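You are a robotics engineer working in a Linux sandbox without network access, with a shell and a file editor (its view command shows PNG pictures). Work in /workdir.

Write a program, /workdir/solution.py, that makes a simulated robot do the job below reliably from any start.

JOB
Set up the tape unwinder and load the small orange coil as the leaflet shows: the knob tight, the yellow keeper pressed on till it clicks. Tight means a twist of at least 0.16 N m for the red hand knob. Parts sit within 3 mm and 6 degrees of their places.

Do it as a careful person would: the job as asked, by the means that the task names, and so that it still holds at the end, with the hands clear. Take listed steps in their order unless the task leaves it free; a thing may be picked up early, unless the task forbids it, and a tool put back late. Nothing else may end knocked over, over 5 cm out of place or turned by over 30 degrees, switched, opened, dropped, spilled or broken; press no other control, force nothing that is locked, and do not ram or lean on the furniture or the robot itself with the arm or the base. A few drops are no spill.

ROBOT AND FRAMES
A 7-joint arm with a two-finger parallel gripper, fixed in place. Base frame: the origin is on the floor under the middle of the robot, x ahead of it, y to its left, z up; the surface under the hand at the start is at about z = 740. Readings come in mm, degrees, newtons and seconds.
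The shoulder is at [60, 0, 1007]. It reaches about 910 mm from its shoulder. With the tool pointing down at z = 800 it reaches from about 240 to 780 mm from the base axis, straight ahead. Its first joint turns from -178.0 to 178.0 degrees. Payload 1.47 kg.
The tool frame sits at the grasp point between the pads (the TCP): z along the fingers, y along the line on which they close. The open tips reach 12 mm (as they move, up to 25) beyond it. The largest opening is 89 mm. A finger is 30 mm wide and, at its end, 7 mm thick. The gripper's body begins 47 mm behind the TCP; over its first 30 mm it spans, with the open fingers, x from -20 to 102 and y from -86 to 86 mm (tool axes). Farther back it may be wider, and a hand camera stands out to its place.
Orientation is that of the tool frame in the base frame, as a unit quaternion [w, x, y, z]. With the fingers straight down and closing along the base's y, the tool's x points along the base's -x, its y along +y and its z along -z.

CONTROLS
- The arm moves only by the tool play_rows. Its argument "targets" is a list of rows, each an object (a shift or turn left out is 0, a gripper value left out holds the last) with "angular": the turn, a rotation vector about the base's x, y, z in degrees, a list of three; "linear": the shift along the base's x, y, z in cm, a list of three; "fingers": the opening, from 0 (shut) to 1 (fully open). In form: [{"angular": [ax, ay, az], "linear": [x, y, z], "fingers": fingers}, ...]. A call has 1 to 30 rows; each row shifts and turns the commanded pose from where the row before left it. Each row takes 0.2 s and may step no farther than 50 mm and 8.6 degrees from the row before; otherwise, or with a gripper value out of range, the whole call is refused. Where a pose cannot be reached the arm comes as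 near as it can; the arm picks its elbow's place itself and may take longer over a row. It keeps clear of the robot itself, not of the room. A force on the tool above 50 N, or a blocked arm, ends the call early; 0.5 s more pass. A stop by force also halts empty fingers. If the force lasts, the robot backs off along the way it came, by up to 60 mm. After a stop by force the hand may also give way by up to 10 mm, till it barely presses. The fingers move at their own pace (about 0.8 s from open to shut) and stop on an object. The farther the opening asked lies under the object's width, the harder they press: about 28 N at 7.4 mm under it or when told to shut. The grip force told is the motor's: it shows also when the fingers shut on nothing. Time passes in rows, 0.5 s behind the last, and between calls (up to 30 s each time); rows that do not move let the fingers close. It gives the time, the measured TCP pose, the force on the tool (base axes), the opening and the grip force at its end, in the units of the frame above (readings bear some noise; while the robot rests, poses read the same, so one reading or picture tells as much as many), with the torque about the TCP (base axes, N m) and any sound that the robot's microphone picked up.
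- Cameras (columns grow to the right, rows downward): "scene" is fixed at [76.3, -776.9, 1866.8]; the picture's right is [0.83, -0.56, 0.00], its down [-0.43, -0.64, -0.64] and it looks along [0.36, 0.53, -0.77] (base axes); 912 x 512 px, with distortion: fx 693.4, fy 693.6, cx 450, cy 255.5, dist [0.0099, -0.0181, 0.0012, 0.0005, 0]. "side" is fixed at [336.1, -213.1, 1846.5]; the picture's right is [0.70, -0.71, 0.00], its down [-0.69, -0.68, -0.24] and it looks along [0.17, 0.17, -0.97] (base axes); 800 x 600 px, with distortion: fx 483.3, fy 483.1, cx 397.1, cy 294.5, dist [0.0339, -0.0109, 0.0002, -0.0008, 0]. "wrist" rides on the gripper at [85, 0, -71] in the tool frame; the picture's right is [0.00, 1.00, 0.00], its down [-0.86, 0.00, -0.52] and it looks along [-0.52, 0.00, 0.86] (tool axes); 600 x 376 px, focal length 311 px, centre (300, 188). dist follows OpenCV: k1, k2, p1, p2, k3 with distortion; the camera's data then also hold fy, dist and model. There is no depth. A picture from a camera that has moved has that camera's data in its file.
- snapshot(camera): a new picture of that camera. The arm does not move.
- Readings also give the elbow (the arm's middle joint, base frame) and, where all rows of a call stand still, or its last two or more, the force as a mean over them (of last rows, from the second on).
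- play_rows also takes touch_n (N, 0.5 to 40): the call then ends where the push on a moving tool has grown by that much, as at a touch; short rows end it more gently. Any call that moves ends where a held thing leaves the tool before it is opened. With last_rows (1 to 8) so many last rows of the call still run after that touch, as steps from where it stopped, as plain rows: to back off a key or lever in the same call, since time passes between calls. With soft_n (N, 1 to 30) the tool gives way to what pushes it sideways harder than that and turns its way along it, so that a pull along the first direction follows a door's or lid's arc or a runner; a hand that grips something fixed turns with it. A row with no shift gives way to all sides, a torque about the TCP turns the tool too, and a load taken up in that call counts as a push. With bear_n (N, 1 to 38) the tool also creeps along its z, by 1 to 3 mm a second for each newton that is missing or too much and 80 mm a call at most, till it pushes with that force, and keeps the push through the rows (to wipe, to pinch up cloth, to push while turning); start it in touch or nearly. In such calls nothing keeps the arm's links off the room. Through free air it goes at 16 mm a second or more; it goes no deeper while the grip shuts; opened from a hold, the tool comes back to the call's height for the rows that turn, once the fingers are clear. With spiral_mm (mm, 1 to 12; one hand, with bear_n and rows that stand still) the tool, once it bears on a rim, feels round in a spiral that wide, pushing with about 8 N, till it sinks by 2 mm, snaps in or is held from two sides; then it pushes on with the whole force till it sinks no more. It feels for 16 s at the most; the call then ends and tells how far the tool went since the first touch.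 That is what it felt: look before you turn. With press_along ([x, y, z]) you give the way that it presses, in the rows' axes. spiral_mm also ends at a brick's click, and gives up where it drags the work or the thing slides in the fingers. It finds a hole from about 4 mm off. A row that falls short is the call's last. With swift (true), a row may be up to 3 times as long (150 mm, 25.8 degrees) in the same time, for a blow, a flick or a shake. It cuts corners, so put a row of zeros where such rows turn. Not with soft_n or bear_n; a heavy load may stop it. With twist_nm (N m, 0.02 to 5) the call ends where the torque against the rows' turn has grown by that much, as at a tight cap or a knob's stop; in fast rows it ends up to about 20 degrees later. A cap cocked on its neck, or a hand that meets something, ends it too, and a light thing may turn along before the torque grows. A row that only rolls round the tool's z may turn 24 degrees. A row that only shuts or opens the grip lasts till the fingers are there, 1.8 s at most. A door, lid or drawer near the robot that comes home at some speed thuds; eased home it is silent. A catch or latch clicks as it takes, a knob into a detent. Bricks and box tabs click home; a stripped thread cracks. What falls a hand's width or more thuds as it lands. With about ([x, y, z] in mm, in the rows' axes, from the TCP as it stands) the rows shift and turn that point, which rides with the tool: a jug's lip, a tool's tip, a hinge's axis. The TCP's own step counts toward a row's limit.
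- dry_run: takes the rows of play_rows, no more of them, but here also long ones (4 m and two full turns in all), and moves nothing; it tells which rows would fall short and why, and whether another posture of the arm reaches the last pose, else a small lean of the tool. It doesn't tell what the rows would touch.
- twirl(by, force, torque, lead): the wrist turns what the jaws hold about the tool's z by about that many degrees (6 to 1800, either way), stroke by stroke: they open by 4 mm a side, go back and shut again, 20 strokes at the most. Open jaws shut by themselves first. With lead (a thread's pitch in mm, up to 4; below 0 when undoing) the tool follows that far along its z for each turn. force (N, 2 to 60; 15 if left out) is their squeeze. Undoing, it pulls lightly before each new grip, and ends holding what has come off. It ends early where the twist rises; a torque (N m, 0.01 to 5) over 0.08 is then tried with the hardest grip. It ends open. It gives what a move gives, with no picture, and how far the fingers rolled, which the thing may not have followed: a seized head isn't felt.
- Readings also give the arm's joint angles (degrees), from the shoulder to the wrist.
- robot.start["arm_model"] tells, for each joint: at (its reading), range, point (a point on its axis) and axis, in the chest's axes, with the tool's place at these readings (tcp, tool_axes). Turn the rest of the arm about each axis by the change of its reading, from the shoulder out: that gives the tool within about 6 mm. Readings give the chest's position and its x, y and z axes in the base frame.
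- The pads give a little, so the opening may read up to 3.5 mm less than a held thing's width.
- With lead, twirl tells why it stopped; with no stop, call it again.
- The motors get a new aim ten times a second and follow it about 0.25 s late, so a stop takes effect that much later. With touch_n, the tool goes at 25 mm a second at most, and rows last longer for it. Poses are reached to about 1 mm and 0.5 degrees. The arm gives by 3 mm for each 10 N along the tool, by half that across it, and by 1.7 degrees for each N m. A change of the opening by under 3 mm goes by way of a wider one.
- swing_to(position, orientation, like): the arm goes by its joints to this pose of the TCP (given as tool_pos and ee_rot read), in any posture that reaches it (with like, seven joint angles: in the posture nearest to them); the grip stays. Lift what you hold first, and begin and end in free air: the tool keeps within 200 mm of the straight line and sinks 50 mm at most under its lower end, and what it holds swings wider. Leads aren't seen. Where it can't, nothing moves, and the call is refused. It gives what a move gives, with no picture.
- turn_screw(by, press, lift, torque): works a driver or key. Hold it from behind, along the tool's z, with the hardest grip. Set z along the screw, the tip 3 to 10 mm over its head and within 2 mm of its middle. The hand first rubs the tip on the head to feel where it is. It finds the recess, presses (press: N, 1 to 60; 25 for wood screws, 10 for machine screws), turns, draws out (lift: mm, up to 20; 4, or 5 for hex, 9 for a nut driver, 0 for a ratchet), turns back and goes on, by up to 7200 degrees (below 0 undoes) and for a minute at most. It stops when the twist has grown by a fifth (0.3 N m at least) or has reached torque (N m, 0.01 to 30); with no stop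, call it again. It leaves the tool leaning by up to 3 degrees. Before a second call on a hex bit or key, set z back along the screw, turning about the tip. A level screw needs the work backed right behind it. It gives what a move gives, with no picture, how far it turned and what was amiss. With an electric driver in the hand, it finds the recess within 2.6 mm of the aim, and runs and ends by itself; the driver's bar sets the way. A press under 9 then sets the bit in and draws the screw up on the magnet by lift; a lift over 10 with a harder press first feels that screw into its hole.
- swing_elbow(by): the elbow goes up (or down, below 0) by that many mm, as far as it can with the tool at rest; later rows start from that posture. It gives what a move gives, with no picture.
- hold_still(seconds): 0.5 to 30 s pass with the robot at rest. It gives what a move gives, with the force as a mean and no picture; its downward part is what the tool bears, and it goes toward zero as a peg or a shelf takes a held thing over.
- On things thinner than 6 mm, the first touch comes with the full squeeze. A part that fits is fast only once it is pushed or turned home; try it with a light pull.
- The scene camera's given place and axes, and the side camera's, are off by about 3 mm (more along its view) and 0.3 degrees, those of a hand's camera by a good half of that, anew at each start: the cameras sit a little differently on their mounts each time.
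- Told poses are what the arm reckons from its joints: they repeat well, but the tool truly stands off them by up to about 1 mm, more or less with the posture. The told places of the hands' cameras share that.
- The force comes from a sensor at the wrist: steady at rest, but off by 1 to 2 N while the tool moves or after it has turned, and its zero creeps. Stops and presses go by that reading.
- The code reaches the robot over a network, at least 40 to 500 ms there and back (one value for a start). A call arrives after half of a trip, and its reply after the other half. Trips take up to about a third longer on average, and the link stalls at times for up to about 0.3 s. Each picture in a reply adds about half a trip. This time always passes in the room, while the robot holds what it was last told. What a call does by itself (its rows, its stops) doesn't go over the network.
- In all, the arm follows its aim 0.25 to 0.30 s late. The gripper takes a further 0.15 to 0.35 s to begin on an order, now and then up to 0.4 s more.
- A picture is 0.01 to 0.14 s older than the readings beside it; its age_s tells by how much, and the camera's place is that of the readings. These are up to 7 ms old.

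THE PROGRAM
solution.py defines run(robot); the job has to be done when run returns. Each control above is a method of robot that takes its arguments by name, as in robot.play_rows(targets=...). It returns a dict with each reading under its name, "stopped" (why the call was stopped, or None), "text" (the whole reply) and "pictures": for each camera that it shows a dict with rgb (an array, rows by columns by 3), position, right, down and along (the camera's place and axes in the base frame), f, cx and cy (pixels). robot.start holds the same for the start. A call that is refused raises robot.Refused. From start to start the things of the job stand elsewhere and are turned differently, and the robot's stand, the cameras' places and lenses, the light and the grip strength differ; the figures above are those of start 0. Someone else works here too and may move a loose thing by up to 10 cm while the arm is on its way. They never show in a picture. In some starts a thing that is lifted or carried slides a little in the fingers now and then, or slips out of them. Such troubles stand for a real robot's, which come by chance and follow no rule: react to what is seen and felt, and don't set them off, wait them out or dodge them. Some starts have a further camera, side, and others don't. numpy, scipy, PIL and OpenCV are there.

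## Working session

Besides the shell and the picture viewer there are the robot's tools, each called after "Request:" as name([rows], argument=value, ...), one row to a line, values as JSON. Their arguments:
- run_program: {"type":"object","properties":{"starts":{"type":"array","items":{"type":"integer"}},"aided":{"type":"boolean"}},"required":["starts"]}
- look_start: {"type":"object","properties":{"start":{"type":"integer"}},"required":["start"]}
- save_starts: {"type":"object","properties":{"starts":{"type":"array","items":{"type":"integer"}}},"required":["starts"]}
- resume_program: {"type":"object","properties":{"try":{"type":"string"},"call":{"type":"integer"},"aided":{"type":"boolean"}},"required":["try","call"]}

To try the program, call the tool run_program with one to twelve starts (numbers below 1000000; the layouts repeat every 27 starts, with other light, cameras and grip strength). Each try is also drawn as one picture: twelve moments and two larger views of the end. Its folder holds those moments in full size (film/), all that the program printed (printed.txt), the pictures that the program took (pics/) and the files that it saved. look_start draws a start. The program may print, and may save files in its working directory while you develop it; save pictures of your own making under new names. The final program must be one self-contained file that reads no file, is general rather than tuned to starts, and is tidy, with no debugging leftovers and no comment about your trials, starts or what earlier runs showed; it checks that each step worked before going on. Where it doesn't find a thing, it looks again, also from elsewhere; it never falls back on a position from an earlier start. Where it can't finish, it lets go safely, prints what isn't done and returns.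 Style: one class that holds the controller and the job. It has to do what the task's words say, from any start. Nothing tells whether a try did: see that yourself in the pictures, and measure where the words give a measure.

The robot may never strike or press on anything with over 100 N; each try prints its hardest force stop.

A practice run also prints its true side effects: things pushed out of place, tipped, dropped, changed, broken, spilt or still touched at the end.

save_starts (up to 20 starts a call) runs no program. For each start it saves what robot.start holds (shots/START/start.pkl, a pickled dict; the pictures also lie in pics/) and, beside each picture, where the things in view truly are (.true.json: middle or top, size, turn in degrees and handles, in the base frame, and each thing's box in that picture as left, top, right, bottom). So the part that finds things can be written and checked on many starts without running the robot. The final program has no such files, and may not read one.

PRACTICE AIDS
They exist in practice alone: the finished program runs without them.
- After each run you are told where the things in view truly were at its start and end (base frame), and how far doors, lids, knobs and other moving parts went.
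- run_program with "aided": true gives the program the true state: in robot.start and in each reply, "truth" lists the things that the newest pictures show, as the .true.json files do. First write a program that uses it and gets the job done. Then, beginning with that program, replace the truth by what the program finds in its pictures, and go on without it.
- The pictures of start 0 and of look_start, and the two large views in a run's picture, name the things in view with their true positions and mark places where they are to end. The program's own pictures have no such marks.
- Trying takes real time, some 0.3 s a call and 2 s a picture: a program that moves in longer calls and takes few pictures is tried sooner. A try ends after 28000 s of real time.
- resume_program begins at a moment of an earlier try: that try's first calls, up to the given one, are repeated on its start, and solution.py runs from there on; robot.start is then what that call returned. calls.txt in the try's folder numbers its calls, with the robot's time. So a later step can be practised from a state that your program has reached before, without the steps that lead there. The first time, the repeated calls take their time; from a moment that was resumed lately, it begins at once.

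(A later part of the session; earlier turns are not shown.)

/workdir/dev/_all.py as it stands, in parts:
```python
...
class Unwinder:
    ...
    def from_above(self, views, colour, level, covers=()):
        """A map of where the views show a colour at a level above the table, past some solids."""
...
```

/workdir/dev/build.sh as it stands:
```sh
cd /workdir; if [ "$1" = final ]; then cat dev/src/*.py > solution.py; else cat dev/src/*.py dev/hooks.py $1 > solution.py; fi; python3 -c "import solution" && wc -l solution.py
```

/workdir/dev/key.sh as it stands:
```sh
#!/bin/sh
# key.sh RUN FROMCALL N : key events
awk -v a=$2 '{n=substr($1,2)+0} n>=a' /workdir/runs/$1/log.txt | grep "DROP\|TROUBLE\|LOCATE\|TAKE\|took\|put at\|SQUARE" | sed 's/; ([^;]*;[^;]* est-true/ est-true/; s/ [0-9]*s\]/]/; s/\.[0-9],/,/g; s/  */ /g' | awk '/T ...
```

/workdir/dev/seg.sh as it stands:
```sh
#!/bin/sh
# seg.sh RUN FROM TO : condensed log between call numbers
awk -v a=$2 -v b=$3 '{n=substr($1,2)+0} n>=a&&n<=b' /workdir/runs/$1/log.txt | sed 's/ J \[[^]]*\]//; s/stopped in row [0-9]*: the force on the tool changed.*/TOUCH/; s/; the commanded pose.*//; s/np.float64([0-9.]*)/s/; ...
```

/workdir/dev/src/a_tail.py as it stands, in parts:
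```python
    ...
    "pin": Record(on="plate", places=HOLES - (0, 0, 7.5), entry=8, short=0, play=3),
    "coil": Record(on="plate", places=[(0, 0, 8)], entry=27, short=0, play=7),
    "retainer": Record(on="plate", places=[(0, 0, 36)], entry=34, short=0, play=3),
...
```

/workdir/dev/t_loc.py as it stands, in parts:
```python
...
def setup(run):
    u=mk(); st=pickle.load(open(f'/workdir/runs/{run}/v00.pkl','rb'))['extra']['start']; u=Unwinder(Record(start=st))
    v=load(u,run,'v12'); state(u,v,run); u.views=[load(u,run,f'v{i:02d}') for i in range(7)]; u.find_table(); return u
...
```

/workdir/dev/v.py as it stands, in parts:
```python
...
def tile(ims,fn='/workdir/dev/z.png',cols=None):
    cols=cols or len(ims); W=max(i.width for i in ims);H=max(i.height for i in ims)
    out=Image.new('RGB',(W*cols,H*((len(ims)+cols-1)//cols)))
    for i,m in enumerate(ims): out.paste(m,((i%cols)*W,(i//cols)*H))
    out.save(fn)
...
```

```bash
cd /workdir/dev; for s in 40 41 42 43 44 45 46 47; do echo == $s; grep -A400 "TAKE plate" ../runs/020_start$s/log.txt | grep -m1 "put at"; grep -E "TAKE coil|SQUARE (coil|plate)|calibrated" ../runs/020_start$s/log.txt; grep -A400 "TAKE coil" ../runs/020_start$s/log.txt | grep -m1 "put at"; done | cut -c1-140
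```

```text
== 40
[70 126s] put at (560.0,40.0,768.0) y0 t0.0 0
[36 64s] calibrated (560.0,40.0,740.0) y0 t0.0 [-1.44, -0.46, -0.16, -0.28, 0.23, -0.2] 0.6
[144 221s] SQUARE plate (560.0,40.0,768.0) y0 t0.0
[144 221s] TAKE coil (671.1,-310.4,740.0) y131 t0.0 seat
[165 250s] SQUARE coil (559.4,40.4,776.0) y130 t0.0
[155 240s] put at (560.0,40.0,776.0) y130 t0.0 43
== 41
[70 132s] put at (559.9,-59.9,768.0) y-0 t0.0 2
[36 69s] calibrated (559.9,-59.9,740.0) y-0 t0.0 [-0.49, -1.59, -3.08, -0.14, -0.14, -0.0] 0.63
[144 244s] SQUARE plate (559.9,-59.9,768.0) y0 t0.0
[144 244s] TAKE coil (748.6,-486.3,740.0) y-39 t0.0 seat
[144 244s] TAKE coil (748.6,-486.3,740.0) y-39 t0.0 aside
[166 276s] TAKE coil (359.3,-570.2,740.0) y-58 t0.0 seat
[187 310s] SQUARE coil (560.4,-59.7,776.0) y-50 t0.0
[156 266s] put at (360.0,-570.0,740.0) y-58 t0.0 36
== 42
[120 235s] put at (560.1,-159.2,768.0) y-0 t0.0 2
[35 74s] calibrated (560.1,-159.2,740.0) y-0 t0.0 [2.1, -0.24, 2.66, -0.28, -0.03, -0.06] 0.66
[224 408s] SQUARE plate (560.1,-159.2,768.0) y-0 t0.0
[224 408s] TAKE coil (687.0,-541.9,740.0) y114 t0.0 seat
[247 458s] SQUARE coil (560.7,-159.4,776.0) y-50 t0.0
[237 444s] put at (560.1,-159.2,776.0) y-50 t0.0 44
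== 43
[69 125s] put at (559.5,-159.9,768.0) y0 t0.0 4
[36 64s] calibrated (559.5,-159.9,740.0) y0 t0.0 [-1.66, 1.58, 0.69, -0.15, 0.03, -0.0] 0.56
[211 345s] SQUARE plate (559.5,-159.9,768.0) y1 t0.0
[211 345s] TAKE coil (718.3,-544.4,740.0) y157 t0.0 seat
[211 345s] TAKE coil (718.3,-544.4,740.0) y157 t0.0 aside
[234 382s] TAKE coil (600.4,150.0,740.0) y-126 t0.0 seat
[256 415s] SQUARE coil (559.9,-159.8,776.0) y131 t0.0
[224 371s] put at (600.0,150.0,740.0) y-126 t0.0 35
== 44
[69 132s] put at (559.4,40.8,768.0) y0 t0.0 5
[35 67s] calibrated (559.4,40.8,740.0) y0 t0.0 [0.08, 0.04, 0.15, -0.21, -0.27, 0.08] 0.64
[144 238s] SQUARE plate (559.4,40.8,768.0) y0 t0.0
[144 238s] TAKE coil (723.0,-373.2,740.0) y151 t0.0 seat
[166 276s] SQUARE coil (559.8,40.0,776.0) y-50 t0.0
[156 265s] put at (559.4,40.8,776.0) y-50 t0.0 21
== 45
[70 120s] put at (559.6,-59.3,768.0) y120 t0.0 4
[36 64s] calibrated (559.6,-59.3,740.0) y0 t0.0 [-1.81, 0.21, -1.1, -0.06, -0.01, -0.02] 0.61
[144 215s] SQUARE plate (559.6,-59.3,768.0) y120 t0.0
[144 215s] TAKE coil (673.2,-365.8,740.0) y110 t0.0 seat
[165 245s] SQUARE coil (560.1,-60.0,776.0) y70 t0.0
[155 234s] put at (559.6,-59.3,776.0) y70 t0.0 20
== 46
[89 152s] put at (559.8,39.9,768.0) y-0 t0.0 2
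[36 66s] calibrated (559.8,39.9,740.0) y-0 t0.0 [1.29, -0.32, -0.15, -0.01, 0.22, -0.04] 0.68
[162 253s] SQUARE plate (559.8,39.9,768.0) y0 t0.0
[162 253s] TAKE coil (789.4,-356.7,740.0) y-173 t0.0 seat
[184 289s] SQUARE coil (561.1,38.9,776.0) y-50 t0.0
[174 277s] put at (559.8,39.9,776.0) y-50 t0.0 46
== 47
[72 139s] put at (559.3,-59.1,768.0) y-0 t0.0 1
[36 73s] calibrated (559.3,-59.1,740.0) y-0 t0.0 [1.75, 2.44, 1.32, -0.01, -0.02, 0.17] 0.64
[146 254s] SQUARE plate (559.3,-59.1,768.0) y0 t0.0
[146 254s] TAKE coil (725.6,-461.9,740.0) y-72 t0.0 seat
[167 291s] SQUARE coil (558.7,-59.0,776.0) y-50 t0.0
[157 279s] put at (559.3,-59.1,776.0) y-50 t0.0 86
```

View /workdir/runs/020_start45/film.png

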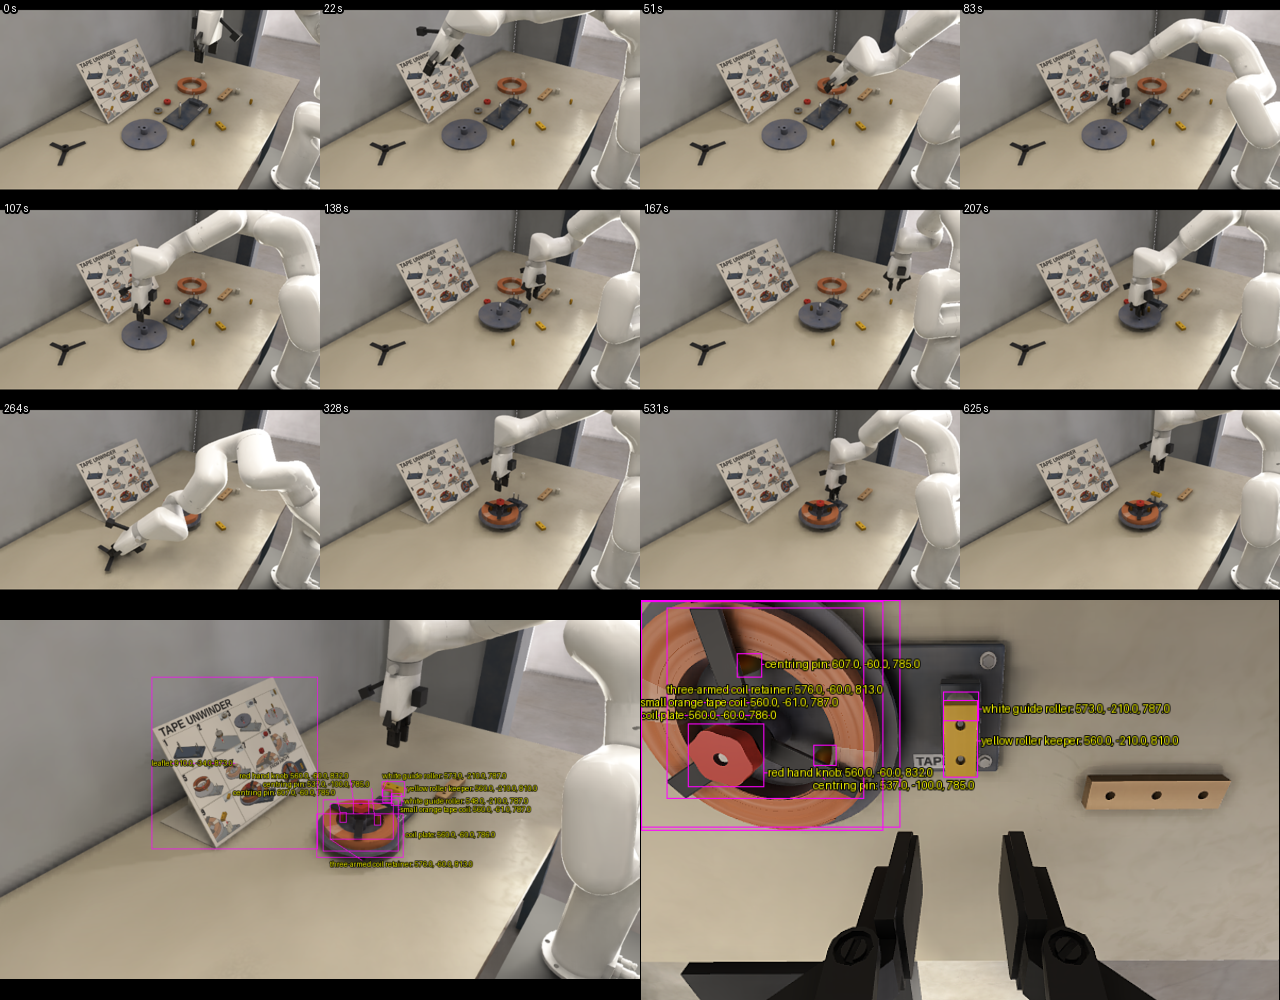

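```bash
cd /workdir/dev; python3 - <<'E'
def sub(p,a,b):
    s=open(p).read(); assert s.count(a)==1,(p,a,s.count(a)); open(p,'w').write(s.replace(a,b))
sub('src/a_tail.py','"coil": Record(on="plate", places=[(0, 0, 8)]','"coil": Record(on="base", places=[(0, 0, 36)]')
E
sh key.sh 020_start47 160 30; N=$(grep -m1 "TAKE retainer" ../runs/020_start47/log.txt | sed 's/^\[\([0-9]*\).*/\1/'); sh seg.sh 020_start47 $N $((N+14)) 230
```

```text
[167] SQUARE coil (558,-59,776.0) y-50 t0.0
[167] TAKE retainer (554,341,740.0) y91 t0.0 seat
[178] TROUBLE the retainer slipped out of the fingers
[189] LOCATE retainer (569,312,740.0) y97 t0.0 0.83 est-true [-17.7 23.9 0. ] tilt 0
[198] LOCATE retainer (568,311,740.0) y97 t0.0 0.83 est-true [-18.3 23.5 -0. ] tilt 0
[198] TAKE retainer (568,311,740.0) y97 t0.0 seat
[209] TROUBLE the retainer slipped out of the fingers
[220] LOCATE retainer (575,304,740.0) y81 t0.0 0.84 est-true [-11.8 27.3 -0. ] tilt 0
[229] LOCATE retainer (575,304,740.0) y81 t0.0 0.81 est-true [-11.7 27.6 -0. ] tilt 0
[229] TAKE retainer (575,304,740.0) y81 t0.0 seat
[240] TROUBLE the retainer slipped out of the fingers
[251] LOCATE retainer (575,302,740.0) y74 t0.0 0.80 est-true [-7.8 28.4 -0. ] tilt 0
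[260] LOCATE retainer (575,302,740.0) y74 t0.0 0.81 est-true [-7.7 28.4 -0. ] tilt 0
[260] TAKE retainer (575,302,740.0) y74 t0.0 seat
[271] put at (559,-59,804.0) y0 t0.0 16
[281] SQUARE retainer (559,-59,804.0) y-0 t0.0
[281] TAKE knob (418,-152,740.0) y52 t0.0 seat
[292] put at (559,-59,830.0) y60 t0.0 1
[313] TAKE roller (503,-520,740.0) y0 t0.0 seat
[324] put at (571,-209,772.0) y30 t0.0 1
[335] TAKE roller (560,-411,740.0) y-0 t0.0 seat
[346] put at (546,-209,772.0) y45 t0.0 17
[357] TAKE keeper (759,-113,740.0) y9 t0.0 seat
[368] put at (559,-209,803.0) y90 t0.0 18
[167 291s] look 34 (493.7,-85.1,882.9) y-64 t20.4
[167 291s] fit coil (5, 5, 5, 0, 0, 0) (558.8,-58.9,775.7) y-50 t0.0 d [-0.5 0.2 -0.3] score 0.84 shown 0.84 est-true [-0.2 0.1 -0.3] tilt 0 
[167 291s] fit coil (4, 4, 0, 0, 0, s) (558.7,-59.0,776.0) y-50 t0.0 d [-0.6 0.1 -0. ] score 0.82 shown 0.84 est-true [-0.3 0. 0. ] tilt 0 
[167 291s] SQUARE coil (558.7,-59.0,776.0) y-50 t0.0
[167 291s] TAKE retainer (554.5,341.7,740.0) y91 t0.0 seat
[168 298s] 27 (554.7,342.2,844.6) y45 t0.3 w 44.0 F [ 0. -0.1 0. ] 
[170 300s] look 35 (554.9,342.0,844.9) y45 t0.2
[170 300s] fit retainer (8, 8, 0, 0, 0, s) (555.4,342.2,740.0) y90 t0.0 d [ 0.9 0.5 -0. ] score 0.73 shown 1.00 est-true [-15.7 25.2 -0. ] tilt 0 
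[171 301s] 2 (555.1,342.4,812.9) y46 t0.3 w 44.0 F [-0.1 0. -0.1] 
[172 304s] 1 {'touch_n': 5} (554.8,341.6,776.5) y45 t0.3 w 44.0 F [0.2 0. 0. ] 
[173 305s] 1 {'touch_n': 5} (556.1,343.1,770.7) y45 t0.3 w 44.0 F [-0.1 0.1 -0.2] 
[174 306s] 1 (556.3,342.3,771.2) y45 t0.1 w 28.9 F [ 0.1 0. -0.3] 
[176 308s] look 36 (556.3,342.3,771.2) y45 t0.1
[176 308s] fit retainer (4, 4, 0, 0, 0, s) (556.0,341.8,740.0) y91 t0.0 d [ 0.6 -0.4 -0. ] score 0.75 shown 0.77 est-true [-15.2 24.9 -0. ] tilt 0 
[177 310s] 4 (556.0,342.6,801.3) y45 t0.1 w 28.9 F [-0.1 0. -0.5] 
[177 310s] took True
[177 310s] PUT retainer
[178 313s] 23 (592.0,199.1,889.8) y15 t1.3 w 0.0 F [-0.1 -0.5 -0.1] heard: thud stopped in row 11: the held thing left the tool
[178 313s] TROUBLE the retainer slipped out of the fingers
[179 315s] hold_still (592.4,200.0,890.0) y15 t1.1 w 0.0 F [-0.1 0. 0. ] 
[180 317s] 6 (591.8,200.1,965.3) y15 t1.0 w 0.0 F [-0.2 0.2 -0.2] 
[181 320s] 9 (645.8,65.8,988.3) y6 t20.3 w 88.8 F [-0.3 0. -0.2] 
```

```bash
cd /workdir/dev; sh seg.sh 020_start47 204 209 200; sh seg.sh 020_start47 235 240 200;  sh seg.sh 020_start47 266 274 200; grep -n -i "grip_force" ../runs/020_start47/calls.txt | head -3; sed -n '176,179p' ../runs/020_start47/calls.txt | cut -c1-700
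```

```text
[204 362s] 1 {'touch_n': 5} (569.0,311.9,770.1) y37 t0.4 w 44.0 F [-0.3 -0.2 -0.6] 
[205 364s] 1 (569.0,312.2,770.5) y37 t0.4 w 28.9 F [-0.1 -0.1 -0.1] 
[207 365s] look 44 (569.1,312.2,770.5) y37 t0.4
[207 365s] fit retainer (4, 4, 0, 0, 0, s) (569.3,312.3,740.0) y97 t0.0 d [ 0.1 0.5 -0. ] score 0.71 shown 0.90 est-true [-17.8 23.2 -0. ] tilt 0 
[208 368s] 4 (569.5,313.0,800.6) y37 t0.4 w 28.9 F [-0.1 -0.1 -0.3] 
[208 368s] took True
[208 368s] PUT retainer
[209 370s] 25 (579.4,273.8,890.8) y27 t0.8 w 0.0 F [-0.2 0.5 0.1] stopped in row 7: the held thing left the tool
[209 370s] TROUBLE the retainer slipped out of the fingers
[235 421s] 1 {'touch_n': 5} (576.3,303.8,771.7) y66 t0.3 w 44.0 F [-0.1 -0.1 0. ] 
[236 422s] 1 (576.1,303.9,771.5) y66 t0.3 w 28.9 F [-0.3 0. 0. ] 
[238 423s] look 52 (576.1,303.9,771.5) y66 t0.3
[238 423s] fit retainer (4, 4, 0, 0, 0, s) (576.5,304.7,740.0) y81 t0.0 d [ 0.9 -0. -0. ] score 0.68 shown 0.64 est-true [-10.9 27.5 -0. ] tilt 0 
[239 426s] 4 (575.4,304.2,801.1) y66 t0.1 w 28.9 F [-0.2 -0.3 -0.6] 
[239 426s] took True
[239 426s] PUT retainer
[240 428s] 22 (594.7,215.7,890.7) y48 t1.2 w 0.0 F [ 1.2 -2. 1.1] heard: thud stopped in row 9: the held thing left the tool
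[240 428s] TROUBLE the retainer slipped out of the fingers
[266 478s] 1 {'touch_n': 5} (575.3,301.8,771.5) y59 t0.5 w 43.7 F [0.2 0. 0.1] 
[267 479s] 1 (574.9,301.8,771.2) y59 t0.3 w 28.9 F [0.1 0. 0.3] 
[269 480s] look 60 (574.9,301.8,771.2) y59 t0.3
[269 480s] fit retainer (4, 4, 0, 0, 0, s) (575.4,302.4,740.0) y74 t0.0 d [-0. 0.5 -0. ] score 0.71 shown 0.64 est-true [-8. 28.8 -0. ] tilt 0 
[270 483s] 4 (574.8,301.8,800.9) y59 t0.3 w 28.9 F [ 0. 0. -0.5] 
[270 483s] took True
[270 483s] PUT retainer
[271 488s] 20 (559.3,-59.6,884.0) y-15 t0.5 w 28.9 F [-0.1 -0.1 -0.3] 
[271 488s] put at (559.3,-59.1,804.0) y0 t0.0 16
[273 489s] look 61 (559.4,-59.2,883.9) y-14 t0.5
[273 489s] fit retainer (0.1, 0.1, 0.1, 0, 0, 0) (560.2,-59.7,852.7) y0 t0.5 d [-0. -0. -0.] score 0.62 shown 0.64 est-true [24.2 14.5 -0.3] tilt 0 
[273 489s] fit retainer (0.7, 0.3, 9, 0.5, 10, 0.5) (560.0,-59.4,852.2) y0 t0.4 d [-0.2 0.3 -0.5] score 0.68 shown 0.63 est-true [24. 14.7 -0.7] tilt 0 
[273 489s] fit retainer (3, 0.3, 5, 0.5, 5, 2) (560.0,-59.4,852.2) y0 t0.5 d [-0.2 0.3 -0.5] score 0.68 shown 0.63 est-true [24. 14.7 -0.7] tilt 0 
[273 489s] fit retainer (8, 0.5, 9, 0.5, 20, 4) (559.0,-59.3,851.3) y0 t0.4 d [-1.2 0.4 -1.4] score 0.66 shown 0.64 est-true [23. 14.8 -1.8] tilt 0 
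[274 491s] 1 (558.7,-58.2,881.0) y-14 t0.4 w 28.9 F [ 0.1 0.2 -0.5] 
176 308.0 s snapshot
177 309.8 s play_rows
178 312.8 s play_rows
179 314.6 s hold_still
```

```bash
cd /workdir; sh dev/build.sh dev/x_slip.py
```

```text
1553 solution.py
```

Request:
run_program(starts=[19,25,26,48,49,50,51,54], aided=true)

```text
start 19: the program ran to its end; ended at 1420 s after 746 calls; force stops 0; side effects: none; picture: runs/021_start19/film.png
truly, at the start (base frame, mm): thrust bearing middle [737.0, -63.0, 748.0], turned -72.0 degrees; coil plate middle [678.0, 180.0, 758.0], turned 62.0 degrees; centring pin middle [387.0, -187.0, 757.0], turned -62.0 degrees; centring pin middle [369.0, -123.0, 757.0], turned -84.0 degrees; centring pin middle [608.0, -407.0, 757.0], turned 13.0 degrees; small orange tape coil middle [790.0, -356.0, 751.0], turned 147.0 degrees; three-armed coil retainer middle [665.0, 458.0, 749.0], turned -151.0 degrees; white guide roller middle [454.0, 54.0, 755.0], turned -42.0 degrees; white guide roller middle [751.0, -146.0, 755.0], turned -148.0 degrees; red hand knob middle [427.0, 159.0, 749.0], turned 117.0 degrees; yellow roller keeper middle [423.0, -135.0, 747.0], turned 111.0 degrees
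truly, at the end (base frame, mm): thrust bearing middle [560.0, 40.0, 760.0], turned -77.0 degrees; coil plate middle [560.0, 40.0, 786.0], turned 29.0 degrees; centring pin middle [607.0, 39.0, 785.0], turned -34.0 degrees; centring pin middle [538.0, 81.0, 785.0], turned -93.0 degrees; centring pin middle [535.0, 0.0, 785.0], turned 57.0 degrees; small orange tape coil middle [561.0, 40.0, 787.0], turned 86.0 degrees; three-armed coil retainer middle [551.0, 26.0, 813.0], turned 148.0 degrees; white guide roller middle [548.0, -110.0, 787.0], turned 126.0 degrees; white guide roller middle [573.0, -110.0, 787.0], turned -65.0 degrees; red hand knob middle [560.0, 40.0, 832.0], turned 128.0 degrees; yellow roller keeper middle [600.0, -271.0, 747.0], turned -124.0 degrees; leaflet middle [933.0, 2.0, 873.0], turned -89.0 degrees
Could not place the plate: the roller slipped out of the fingers.
Could not place the coil: the coil slipped out of the fingers.
Could not place the roller: the roller slipped out of the fingers.
Could not place the keeper: the keeper slipped out of the fingers.
Could not place the keeper: the keeper does not click.
Could not place the keeper: the keeper does not click.
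Could not place the keeper: the keeper does not click.
Could not place the keeper: the keeper does not click.
Could not place the keeper: the keeper does not click.
Could not place the keeper: the keeper does not click.
Could not place the keeper: the keeper does not click.
Could not place the keeper: the keeper does not click.
Could not place the keeper: the keeper does not click.
Not done: place the keeper.
clock 1420.3 pictures 145

start 25: the program ran to its end; ended at 1309 s after 672 calls; force stops 0; side effects: none; picture: runs/021_start25/film.png
truly, at the start (base frame, mm): thrust bearing middle [412.0, -69.0, 748.0], turned -56.0 degrees; coil plate middle [579.0, 230.0, 758.0], turned 92.0 degrees; centring pin middle [670.0, 23.0, 757.0], turned 128.0 degrees; centring pin middle [448.0, -146.0, 757.0], turned 148.0 degrees; centring pin middle [602.0, -410.0, 757.0], turned 15.0 degrees; small orange tape coil middle [695.0, -290.0, 751.0], turned -90.0 degrees; three-armed coil retainer middle [567.0, 503.0, 749.0], turned -149.0 degrees; white guide roller middle [573.0, -237.0, 755.0], turned 38.0 degrees; white guide roller middle [700.0, -46.0, 755.0], turned 150.0 degrees; red hand knob middle [372.0, 169.0, 749.0], turned -76.0 degrees; yellow roller keeper middle [332.0, -268.0, 747.0], turned 81.0 degrees
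truly, at the end (base frame, mm): thrust bearing middle [560.0, 40.0, 760.0], turned -43.0 degrees; coil plate middle [560.0, 40.0, 786.0], turned 30.0 degrees; centring pin middle [536.0, 81.0, 785.0], turned 70.0 degrees; centring pin middle [607.0, 41.0, 785.0], turned 163.0 degrees; centring pin middle [537.0, -1.0, 785.0], turned 70.0 degrees; small orange tape coil middle [561.0, 40.0, 787.0], turned -89.0 degrees; three-armed coil retainer middle [552.0, 25.0, 813.0], turned 151.0 degrees; white guide roller middle [573.0, -110.0, 787.0], turned 68.0 degrees; white guide roller middle [547.0, -110.0, 787.0], turned 137.0 degrees; red hand knob middle [560.0, 40.0, 832.0], turned -111.0 degrees; yellow roller keeper middle [560.0, -110.0, 810.0], turned -90.0 degrees; leaflet middle [875.0, 86.0, 873.0], turned -80.0 degrees
Could not place the plate: the pin slipped out of the fingers.
Could not place the plate: the plate slipped out of the fingers.
Could not place the pin: the pin slipped out of the fingers.
Could not place the pin: the pin slipped out of the fingers.
Could not place the keeper: the keeper slipped out of the fingers.
Could not place the keeper: the keeper does not click.
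Could not place the keeper: the keeper does not click.
Could not place the keeper: the keeper slipped out of the fingers.
The job is done.
clock 1309.3 pictures 140

start 26: the program ran to its end; ended at 836 s after 371 calls; force stops 0; side effects: none; picture: runs/021_start26/film.png
truly, at the start (base frame, mm): thrust bearing middle [737.0, 21.0, 748.0], turned -100.0 degrees; coil plate middle [564.0, 316.0, 758.0], turned 15.0 degrees; centring pin middle [754.0, -148.0, 757.0], turned 88.0 degrees; centring pin middle [332.0, -103.0, 757.0], turned -67.0 degrees; centring pin middle [452.0, -64.0, 757.0], turned -128.0 degrees; small orange tape coil middle [624.0, -258.0, 751.0], turned 2.0 degrees; three-armed coil retainer middle [631.0, 548.0, 749.0], turned 3.0 degrees; white guide roller middle [681.0, -63.0, 755.0], turned -107.0 degrees; white guide roller middle [650.0, -454.0, 755.0], turned 149.0 degrees; red hand knob middle [419.0, 44.0, 749.0], turned -61.0 degrees; yellow roller keeper middle [488.0, -193.0, 747.0], turned -128.0 degrees
truly, at the end (base frame, mm): thrust bearing middle [560.0, 40.0, 760.0], turned -109.0 degrees; coil plate middle [560.0, 40.0, 786.0], turned 29.0 degrees; centring pin middle [537.0, 81.0, 785.0], turned 102.0 degrees; centring pin middle [536.0, 0.0, 785.0], turned -38.0 degrees; centring pin middle [606.0, 39.0, 785.0], turned -115.0 degrees; small orange tape coil middle [561.0, 40.0, 787.0], turned 86.0 degrees; three-armed coil retainer middle [576.0, 40.0, 813.0], turned -91.0 degrees; white guide roller middle [547.0, -110.0, 787.0], turned -126.0 degrees; white guide roller middle [572.0, -110.0, 787.0], turned -169.0 degrees; red hand knob middle [560.0, 40.0, 832.0], turned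 -47.0 degrees; yellow roller keeper middle [560.0, -110.0, 810.0], turned -90.0 degrees; leaflet middle [916.0, 28.0, 873.0], turned -93.0 degrees
Could not place the bearing: the bearing slipped out of the fingers.
Could not place the roller: the roller slipped out of the fingers.
The job is done.
clock 835.7 pictures 76

start 48: the program ran to its end; ended at 1389 s after 739 calls; force stops 0; side effects: none; picture: runs/021_start48/film.png
truly, at the start (base frame, mm): thrust bearing middle [377.0, -250.0, 748.0], turned -7.0 degrees; coil plate middle [676.0, 36.0, 758.0], turned 4.0 degrees; centring pin middle [408.0, -597.0, 757.0], turned 104.0 degrees; centring pin middle [583.0, -389.0, 757.0], turned -57.0 degrees; centring pin middle [714.0, -420.0, 757.0], turned 76.0 degrees; small orange tape coil middle [696.0, -580.0, 751.0], turned 101.0 degrees; three-armed coil retainer middle [698.0, 307.0, 749.0], turned 140.0 degrees; white guide roller middle [727.0, -228.0, 755.0], turned 104.0 degrees; white guide roller middle [345.0, -450.0, 755.0], turned 121.0 degrees; red hand knob middle [407.0, -178.0, 749.0], turned -45.0 degrees; yellow roller keeper middle [693.0, -179.0, 747.0], turned 70.0 degrees
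truly, at the end (base frame, mm): thrust bearing middle [560.0, -160.0, 760.0], turned 27.0 degrees; coil plate middle [560.0, -160.0, 786.0], turned 30.0 degrees; centring pin middle [408.0, -597.0, 757.0], turned 104.0 degrees; centring pin middle [583.0, -389.0, 757.0], turned -57.0 degrees; centring pin middle [714.0, -420.0, 757.0], turned 76.0 degrees; small orange tape coil middle [696.0, -580.0, 751.0], turned 101.0 degrees; three-armed coil retainer middle [698.0, 307.0, 749.0], turned 140.0 degrees; white guide roller middle [727.0, -228.0, 755.0], turned 104.0 degrees; white guide roller middle [345.0, -450.0, 755.0], turned 121.0 degrees; red hand knob middle [407.0, -178.0, 749.0], turned -45.0 degrees; yellow roller keeper middle [693.0, -179.0, 747.0], turned 70.0 degrees
Could not place the pin: the pin is not to be found.
Could not place the pin: the pin is not to be found.
Could not place the pin: the pin is not to be found.
Could not place the pin: the pin is not to be found.
Could not place the pin: the pin is not to be found.
Could not place the pin: the pin is not to be found.
Could not place the pin: the pin is not to be found.
Could not place the pin: the pin is not to be found.
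Could not place the pin: the pin is not to be found.
Could not place the pin: the pin is not to be found.
Could not place the pin: the pin is not to be found.
Could not place the pin: the pin is not to be found.
Could not place the pin: the pin is not to be found.
Could not place the pin: the pin is not to be found.
Not done: place the pin, place the pin, place the pin, line up the plate, place the coil, line up the coil, place the retainer, line up the retainer, place the knob, tighten the knob, place the roller, place the roller, place the keeper.
clock 1389.4 pictures 215

start 49: the program ran to its end; ended at 1148 s after 612 calls; force stops 0; side effects: none; picture: runs/021_start49/film.png
truly, at the start (base frame, mm): thrust bearing middle [651.0, -286.0, 748.0], turned -1.0 degrees; coil plate middle [524.0, 159.0, 758.0], turned 26.0 degrees; centring pin middle [694.0, -132.0, 747.0], turned -93.0 degrees; centring pin middle [524.0, -224.0, 747.0], turned 90.0 degrees; centring pin middle [475.0, -247.0, 757.0], turned 178.0 degrees; small orange tape coil middle [779.0, -486.0, 751.0], turned 141.0 degrees; three-armed coil retainer middle [760.0, 266.0, 749.0], turned -108.0 degrees; white guide roller middle [511.0, -277.0, 755.0], turned 96.0 degrees; white guide roller middle [365.0, -429.0, 755.0], turned -86.0 degrees; red hand knob middle [394.0, -58.0, 749.0], turned -80.0 degrees; yellow roller keeper middle [752.0, -165.0, 747.0], turned -72.0 degrees
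truly, at the end (base frame, mm): thrust bearing middle [610.0, -60.0, 760.0], turned -1.0 degrees; coil plate middle [610.0, -60.0, 786.0], turned 30.0 degrees; centring pin middle [586.0, -101.0, 785.0], turned -79.0 degrees; centring pin middle [586.0, -19.0, 785.0], turned 117.0 degrees; centring pin middle [657.0, -60.0, 785.0], turned -152.0 degrees; small orange tape coil middle [610.0, -60.0, 787.0], turned -87.0 degrees; three-armed coil retainer middle [627.0, -60.0, 813.0], turned -90.0 degrees; white guide roller middle [598.0, -210.0, 787.0], turned 31.0 degrees; white guide roller middle [623.0, -210.0, 787.0], turned -40.0 degrees; red hand knob middle [610.0, -60.0, 832.0], turned -52.0 degrees; yellow roller keeper middle [610.0, -210.0, 810.0], turned -90.0 degrees; leaflet middle [922.0, -126.0, 873.0], turned -91.0 degrees
Could not place the pin: the pin slipped out of the fingers.
Could not place the retainer: the retainer slipped out of the fingers.
Could not place the retainer: the retainer slipped out of the fingers.
Could not place the retainer: the retainer slipped out of the fingers.
Could not place the roller: the roller slipped out of the fingers.
Could not place the keeper: the keeper slipped out of the fingers.
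The job is done.
clock 1147.7 pictures 129

start 50: the program ran to its end; ended at 1774 s after 721 calls; force stops 0; side effects: none; picture: runs/021_start50/film.png
truly, at the start (base frame, mm): thrust bearing middle [681.0, -385.0, 748.0], turned -164.0 degrees; coil plate middle [475.0, 41.0, 758.0], turned 105.0 degrees; centring pin middle [387.0, -328.0, 757.0], turned -124.0 degrees; centring pin middle [559.0, -480.0, 757.0], turned -51.0 degrees; centring pin middle [425.0, -351.0, 757.0], turned -108.0 degrees; small orange tape coil middle [534.0, -689.0, 751.0], turned 176.0 degrees; three-armed coil retainer middle [623.0, 261.0, 749.0], turned 172.0 degrees; white guide roller middle [658.0, -163.0, 755.0], turned -24.0 degrees; white guide roller middle [699.0, -215.0, 755.0], turned 112.0 degrees; red hand knob middle [655.0, -80.0, 749.0], turned -66.0 degrees; yellow roller keeper middle [445.0, -250.0, 747.0], turned 122.0 degrees; leaflet middle [837.0, -106.0, 873.0], turned -89.0 degrees
truly, at the end (base frame, mm): 
Could not place the plate: the knob slipped out of the fingers.
Could not place the plate: the plate slipped out of the fingers.
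Could not place the pin: the pin slipped out of the fingers.
Could not place the pin: the pin does not go into its place.
Could not place the pin: the pin does not go into its place.
Could not place the pin: the pin does not go into its place.
Could not place the pin: the pin does not go into its place.
Could not place the pin: the pin does not go into its place.
Could not place the pin: the pin does not go into its place.
Could not place the pin: the pin does not go into its place.
Could not place the pin: the pin does not go into its place.
Could not place the pin: the pin does not go into its place.
Could not place the pin: the pin does not go into its place.
Could not place the pin: the pin does not go into its place.
Could not place the pin: the pin does not go into its place.
Not done: place the pin, line up the plate, place the coil, line up the coil, place the retainer, line up the retainer, place the knob, tighten the knob, place the roller, place the roller, place the keeper.
clock 1773.8 pictures 108

start 51: the program ran to its end; ended at 1599 s after 758 calls; force stops 0; side effects: none; picture: runs/021_start51/film.png
truly, at the start (base frame, mm): thrust bearing middle [381.0, -417.0, 748.0], turned 26.0 degrees; coil plate middle [559.0, 132.0, 758.0], turned 6.0 degrees; centring pin middle [646.0, -40.0, 757.0], turned 8.0 degrees; centring pin middle [439.0, -254.0, 757.0], turned -123.0 degrees; centring pin middle [641.0, -505.0, 757.0], turned -9.0 degrees; small orange tape coil middle [635.0, -384.0, 751.0], turned -89.0 degrees; three-armed coil retainer middle [517.0, 413.0, 749.0], turned 65.0 degrees; white guide roller middle [652.0, -99.0, 755.0], turned -63.0 degrees; white guide roller middle [708.0, -241.0, 755.0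], turned -45.0 degrees; red hand knob middle [345.0, -24.0, 749.0], turned -50.0 degrees; yellow roller keeper middle [507.0, -540.0, 747.0], turned 82.0 degrees
truly, at the end (base frame, mm): thrust bearing middle [560.0, -60.0, 760.0], turned 75.0 degrees; coil plate middle [560.0, -60.0, 786.0], turned 30.0 degrees; centring pin middle [726.0, 128.0, 747.0], turned -67.0 degrees; centring pin middle [439.0, -254.0, 757.0], turned -123.0 degrees; centring pin middle [641.0, -505.0, 757.0], turned -9.0 degrees; small orange tape coil middle [635.0, -384.0, 751.0], turned -89.0 degrees; three-armed coil retainer middle [517.0, 413.0, 749.0], turned 65.0 degrees; white guide roller middle [356.0, -356.0, 755.0], turned -120.0 degrees; white guide roller middle [708.0, -241.0, 755.0], turned -45.0 degrees; red hand knob middle [345.0, -24.0, 749.0], turned -50.0 degrees; yellow roller keeper middle [507.0, -540.0, 747.0], turned 82.0 degrees
Could not place the plate: the pin slipped out of the fingers.
Could not place the pin: the pin is not to be found.
Could not place the pin: the pin is not to be found.
Could not place the pin: the pin is not to be found.
Could not place the pin: the pin is not to be found.
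Could not place the pin: the pin is not to be found.
Could not place the pin: the pin is not to be found.
Could not place the pin: the pin is not to be found.
Could not place the pin: the pin is not to be found.
Could not place the pin: the pin is not to be found.
Could not place the pin: the pin is not to be found.
Could not place the pin: the pin is not to be found.
Could not place the pin: the pin is not to be found.
Not done: place the pin, place the pin, place the pin, line up the plate, place the coil, line up the coil, place the retainer, line up the retainer, place the knob, tighten the knob, place the roller, place the roller, place the keeper.
clock 1598.4 pictures 219

start 54: the program ran to its end; ended at 949 s after 475 calls; force stops 0; side effects: none; picture: runs/021_start54/film.png
truly, at the start (base frame, mm): thrust bearing middle [711.0, 21.0, 748.0], turned 94.0 degrees; coil plate middle [459.0, 257.0, 758.0], turned 163.0 degrees; centring pin middle [562.0, -176.0, 757.0], turned -145.0 degrees; centring pin middle [425.0, -166.0, 757.0], turned 95.0 degrees; centring pin middle [634.0, -393.0, 757.0], turned -139.0 degrees; small orange tape coil middle [684.0, -241.0, 751.0], turned -85.0 degrees; three-armed coil retainer middle [707.0, 377.0, 749.0], turned -59.0 degrees; white guide roller middle [427.0, -247.0, 755.0], turned -2.0 degrees; white guide roller middle [533.0, -428.0, 755.0], turned 131.0 degrees; red hand knob middle [664.0, 142.0, 749.0], turned 165.0 degrees; yellow roller keeper middle [412.0, -66.0, 747.0], turned -152.0 degrees
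truly, at the end (base frame, mm): thrust bearing middle [560.0, 40.0, 760.0], turned 95.0 degrees; coil plate middle [560.0, 40.0, 786.0], turned 151.0 degrees; centring pin middle [607.0, 41.0, 785.0], turned -129.0 degrees; centring pin middle [536.0, 81.0, 785.0], turned -24.0 degrees; centring pin middle [537.0, 0.0, 785.0], turned -93.0 degrees; small orange tape coil middle [560.0, 41.0, 787.0], turned -88.0 degrees; three-armed coil retainer middle [577.0, 40.0, 813.0], turned -89.0 degrees; white guide roller middle [572.0, -110.0, 787.0], turned 126.0 degrees; white guide roller middle [547.0, -110.0, 787.0], turned 161.0 degrees; red hand knob middle [560.0, 40.0, 832.0], turned 179.0 degrees; yellow roller keeper middle [560.0, -110.0, 810.0], turned -90.0 degrees; leaflet middle [909.0, -18.0, 873.0], turned -94.0 degrees
Could not place the plate: the plate slipped out of the fingers.
Could not place the pin: the pin slipped out of the fingers.
Could not place the roller: the roller slipped out of the fingers.
The job is done.
clock 949.2 pictures 96
```

```bash
cd /workdir/dev; grep -E "detect pin|LOCATE|calibr" ../runs/021_start48/log.txt | head -6 | cut -c1-250; grep -E "detect pin|LOCATE|calibr|DROP" ../runs/021_start51/log.txt | head -9 | cut -c1-250
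cat > t_tab.py <<'E'
from t_loc import *
ims=[]
for run in sys.argv[1:]:
    u=setup(run)
    bare=np.clip(u.from_above(u.views,'table',0),0,1)
    im=np.dstack([bare*255,u.table*120,u.from_above(u.views,'yellow',14).clip(0,1)*255]).astype(np.uint8)
    ims.append(Image.fromarray(im[::-1]).resize((330,540)))
tile(ims)
E
python3 t_tab.py 021_start48 021_start51 020_start40
```

```text
[36 64s] calibrated (559.9,-160.2,740.0) y0 t0.0 [2.05, 0.0, -1.44, -0.05, -0.02, -0.07] 0.67
[36 64s] detect pin (582.6,-388.6,740.0) y0 t0.0 0.67/0.88; (714.0,-420.1,740.0) y-0 t0.0 0.64/0.86
[106 177s] LOCATE pin (389.0,-539.9,834.3) y1 t14.3 0.02; (399.2,-568.8,785.9) y1 t9.4 0.00 est-true [-15.   55.9  93.5] tilt 0
[128 221s] LOCATE pin  
[152 264s] LOCATE pin (398.0,-568.8,786.8) y1 t13.8 0.08; (391.0,-546.3,823.8) y1 t11.4 -0.07 est-true [-6.6 26.1 46.1] tilt 0
[175 309s] LOCATE pin  
[36 71s] calibrated (560.0,-59.4,740.0) y-0 t0.0 [-0.11, -1.58, -1.98, -0.07, -0.24, 0.26] 0.64
[36 71s] detect pin (437.7,-252.4,740.0) y0 t0.0 0.54/0.76; (646.4,-39.8,740.0) y-0 t0.0 0.52/0.72
[69 136s] DROP roller row 17 18
[91 177s] DROP pin row 7 16
[127 235s] LOCATE pin (708.8,122.4,747.0) y-137 t90.0 0.65; (648.9,231.8,773.5) y21 t0.0 0.15; (718.1,158.0,786.0) y-0 t10.4 0.00 est-true [-1.9  1.  -0. ] tilt 90
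[136 253s] LOCATE pin (710.3,121.9,747.0) y24 t90.0 0.69; (720.5,151.7,740.0) y-0 t0.0 0.15; (731.3,112.0,789.5) y1 t17.1 -0.01 est-true [-0.4  0.6 -0. ] tilt 90
[157 298s] LOCATE pin (474.6,-538.0,833.8) y-8 t90.0 0.26; (491.0,-519.8,748.1) y1 t12.7 0.11; (528.7,-469.4,825.2) y-1 t20.0 0.11 est-true [-149.8  -35.5   76.8] tilt 0
[179 348s] LOCATE pin  
[204 399s] LOCATE pin (483.1,-527.7,738.0) y2 t22.0 0.35; (516.5,-524.5,747.0) y-7 t90.0 0.31; (527.3,-467.8,823.9) y2 t21.3 0.11 est-true [-153.   -26.6   -3.4] tilt 0
```

View /workdir/dev/z.png

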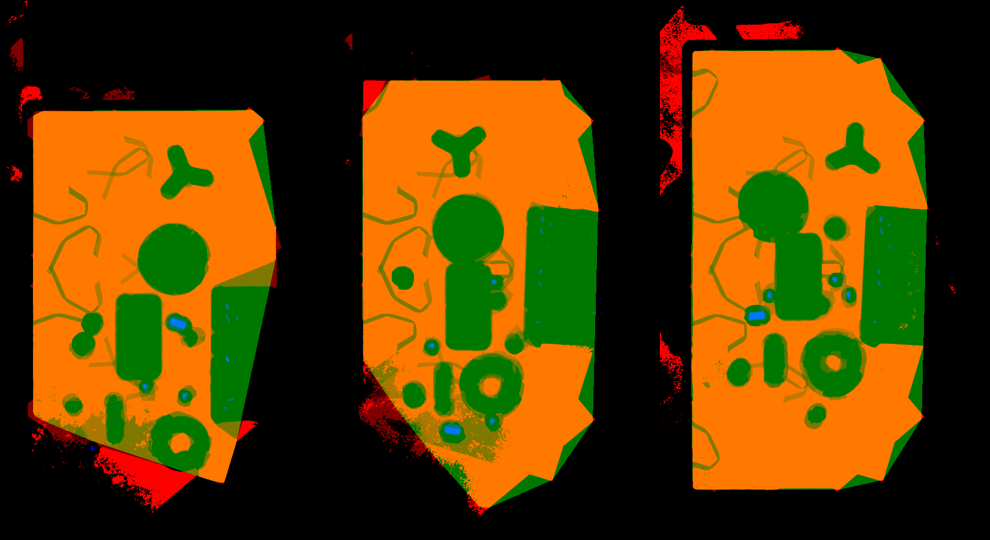

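```bash
cd /workdir/dev; cat > t_x.py <<'E'
from t_loc import *
ims=[]
for run in ('021_start48','021_start51'):
    u=setup(run); print(run,u.table_tint)
    for v in u.views:
        t=v.colour[::4,::4].reshape(-1,3); print('  ',v.name,np.median(t,axis=0).round(3),v.rgb.reshape(-1,3).mean(0).round(0))
    for v in u.views[5:7]:
        ims.append(Image.fromarray(v.rgb))
tile(ims,cols=2)
E
python3 t_x.py
```

```text
021_start48 [0.01 0.11]
   v00 [0.01 0.1  5.12] [148. 147. 134.]
   v01 [0.01 0.11 5.08] [139. 139. 127.]
   v02 [-0.02  0.12  5.06] [140. 145. 130.]
   v03 [0.01 0.11 5.03] [132. 131. 118.]
   v04 [0.   0.07 5.1 ] [151. 148. 138.]
   v05 [-0.01  0.06  5.06] [142. 141. 133.]
   v06 [-0.01  0.06  5.12] [149. 150. 142.]
021_start51 [0.1 0.1]
   v00 [0.09 0.09 4.96] [139. 125. 115.]
   v01 [0.09 0.08 5.08] [148. 136. 127.]
   v02 [0.09 0.1  5.06] [148. 139. 127.]
   v03 [0.1  0.1  5.09] [152. 139. 128.]
   v04 [0.09 0.06 4.81] [128. 116. 109.]
   v05 [0.08 0.05 4.83] [125. 113. 109.]
   v06 [0.08 0.04 4.8 ] [116. 107. 103.]
```

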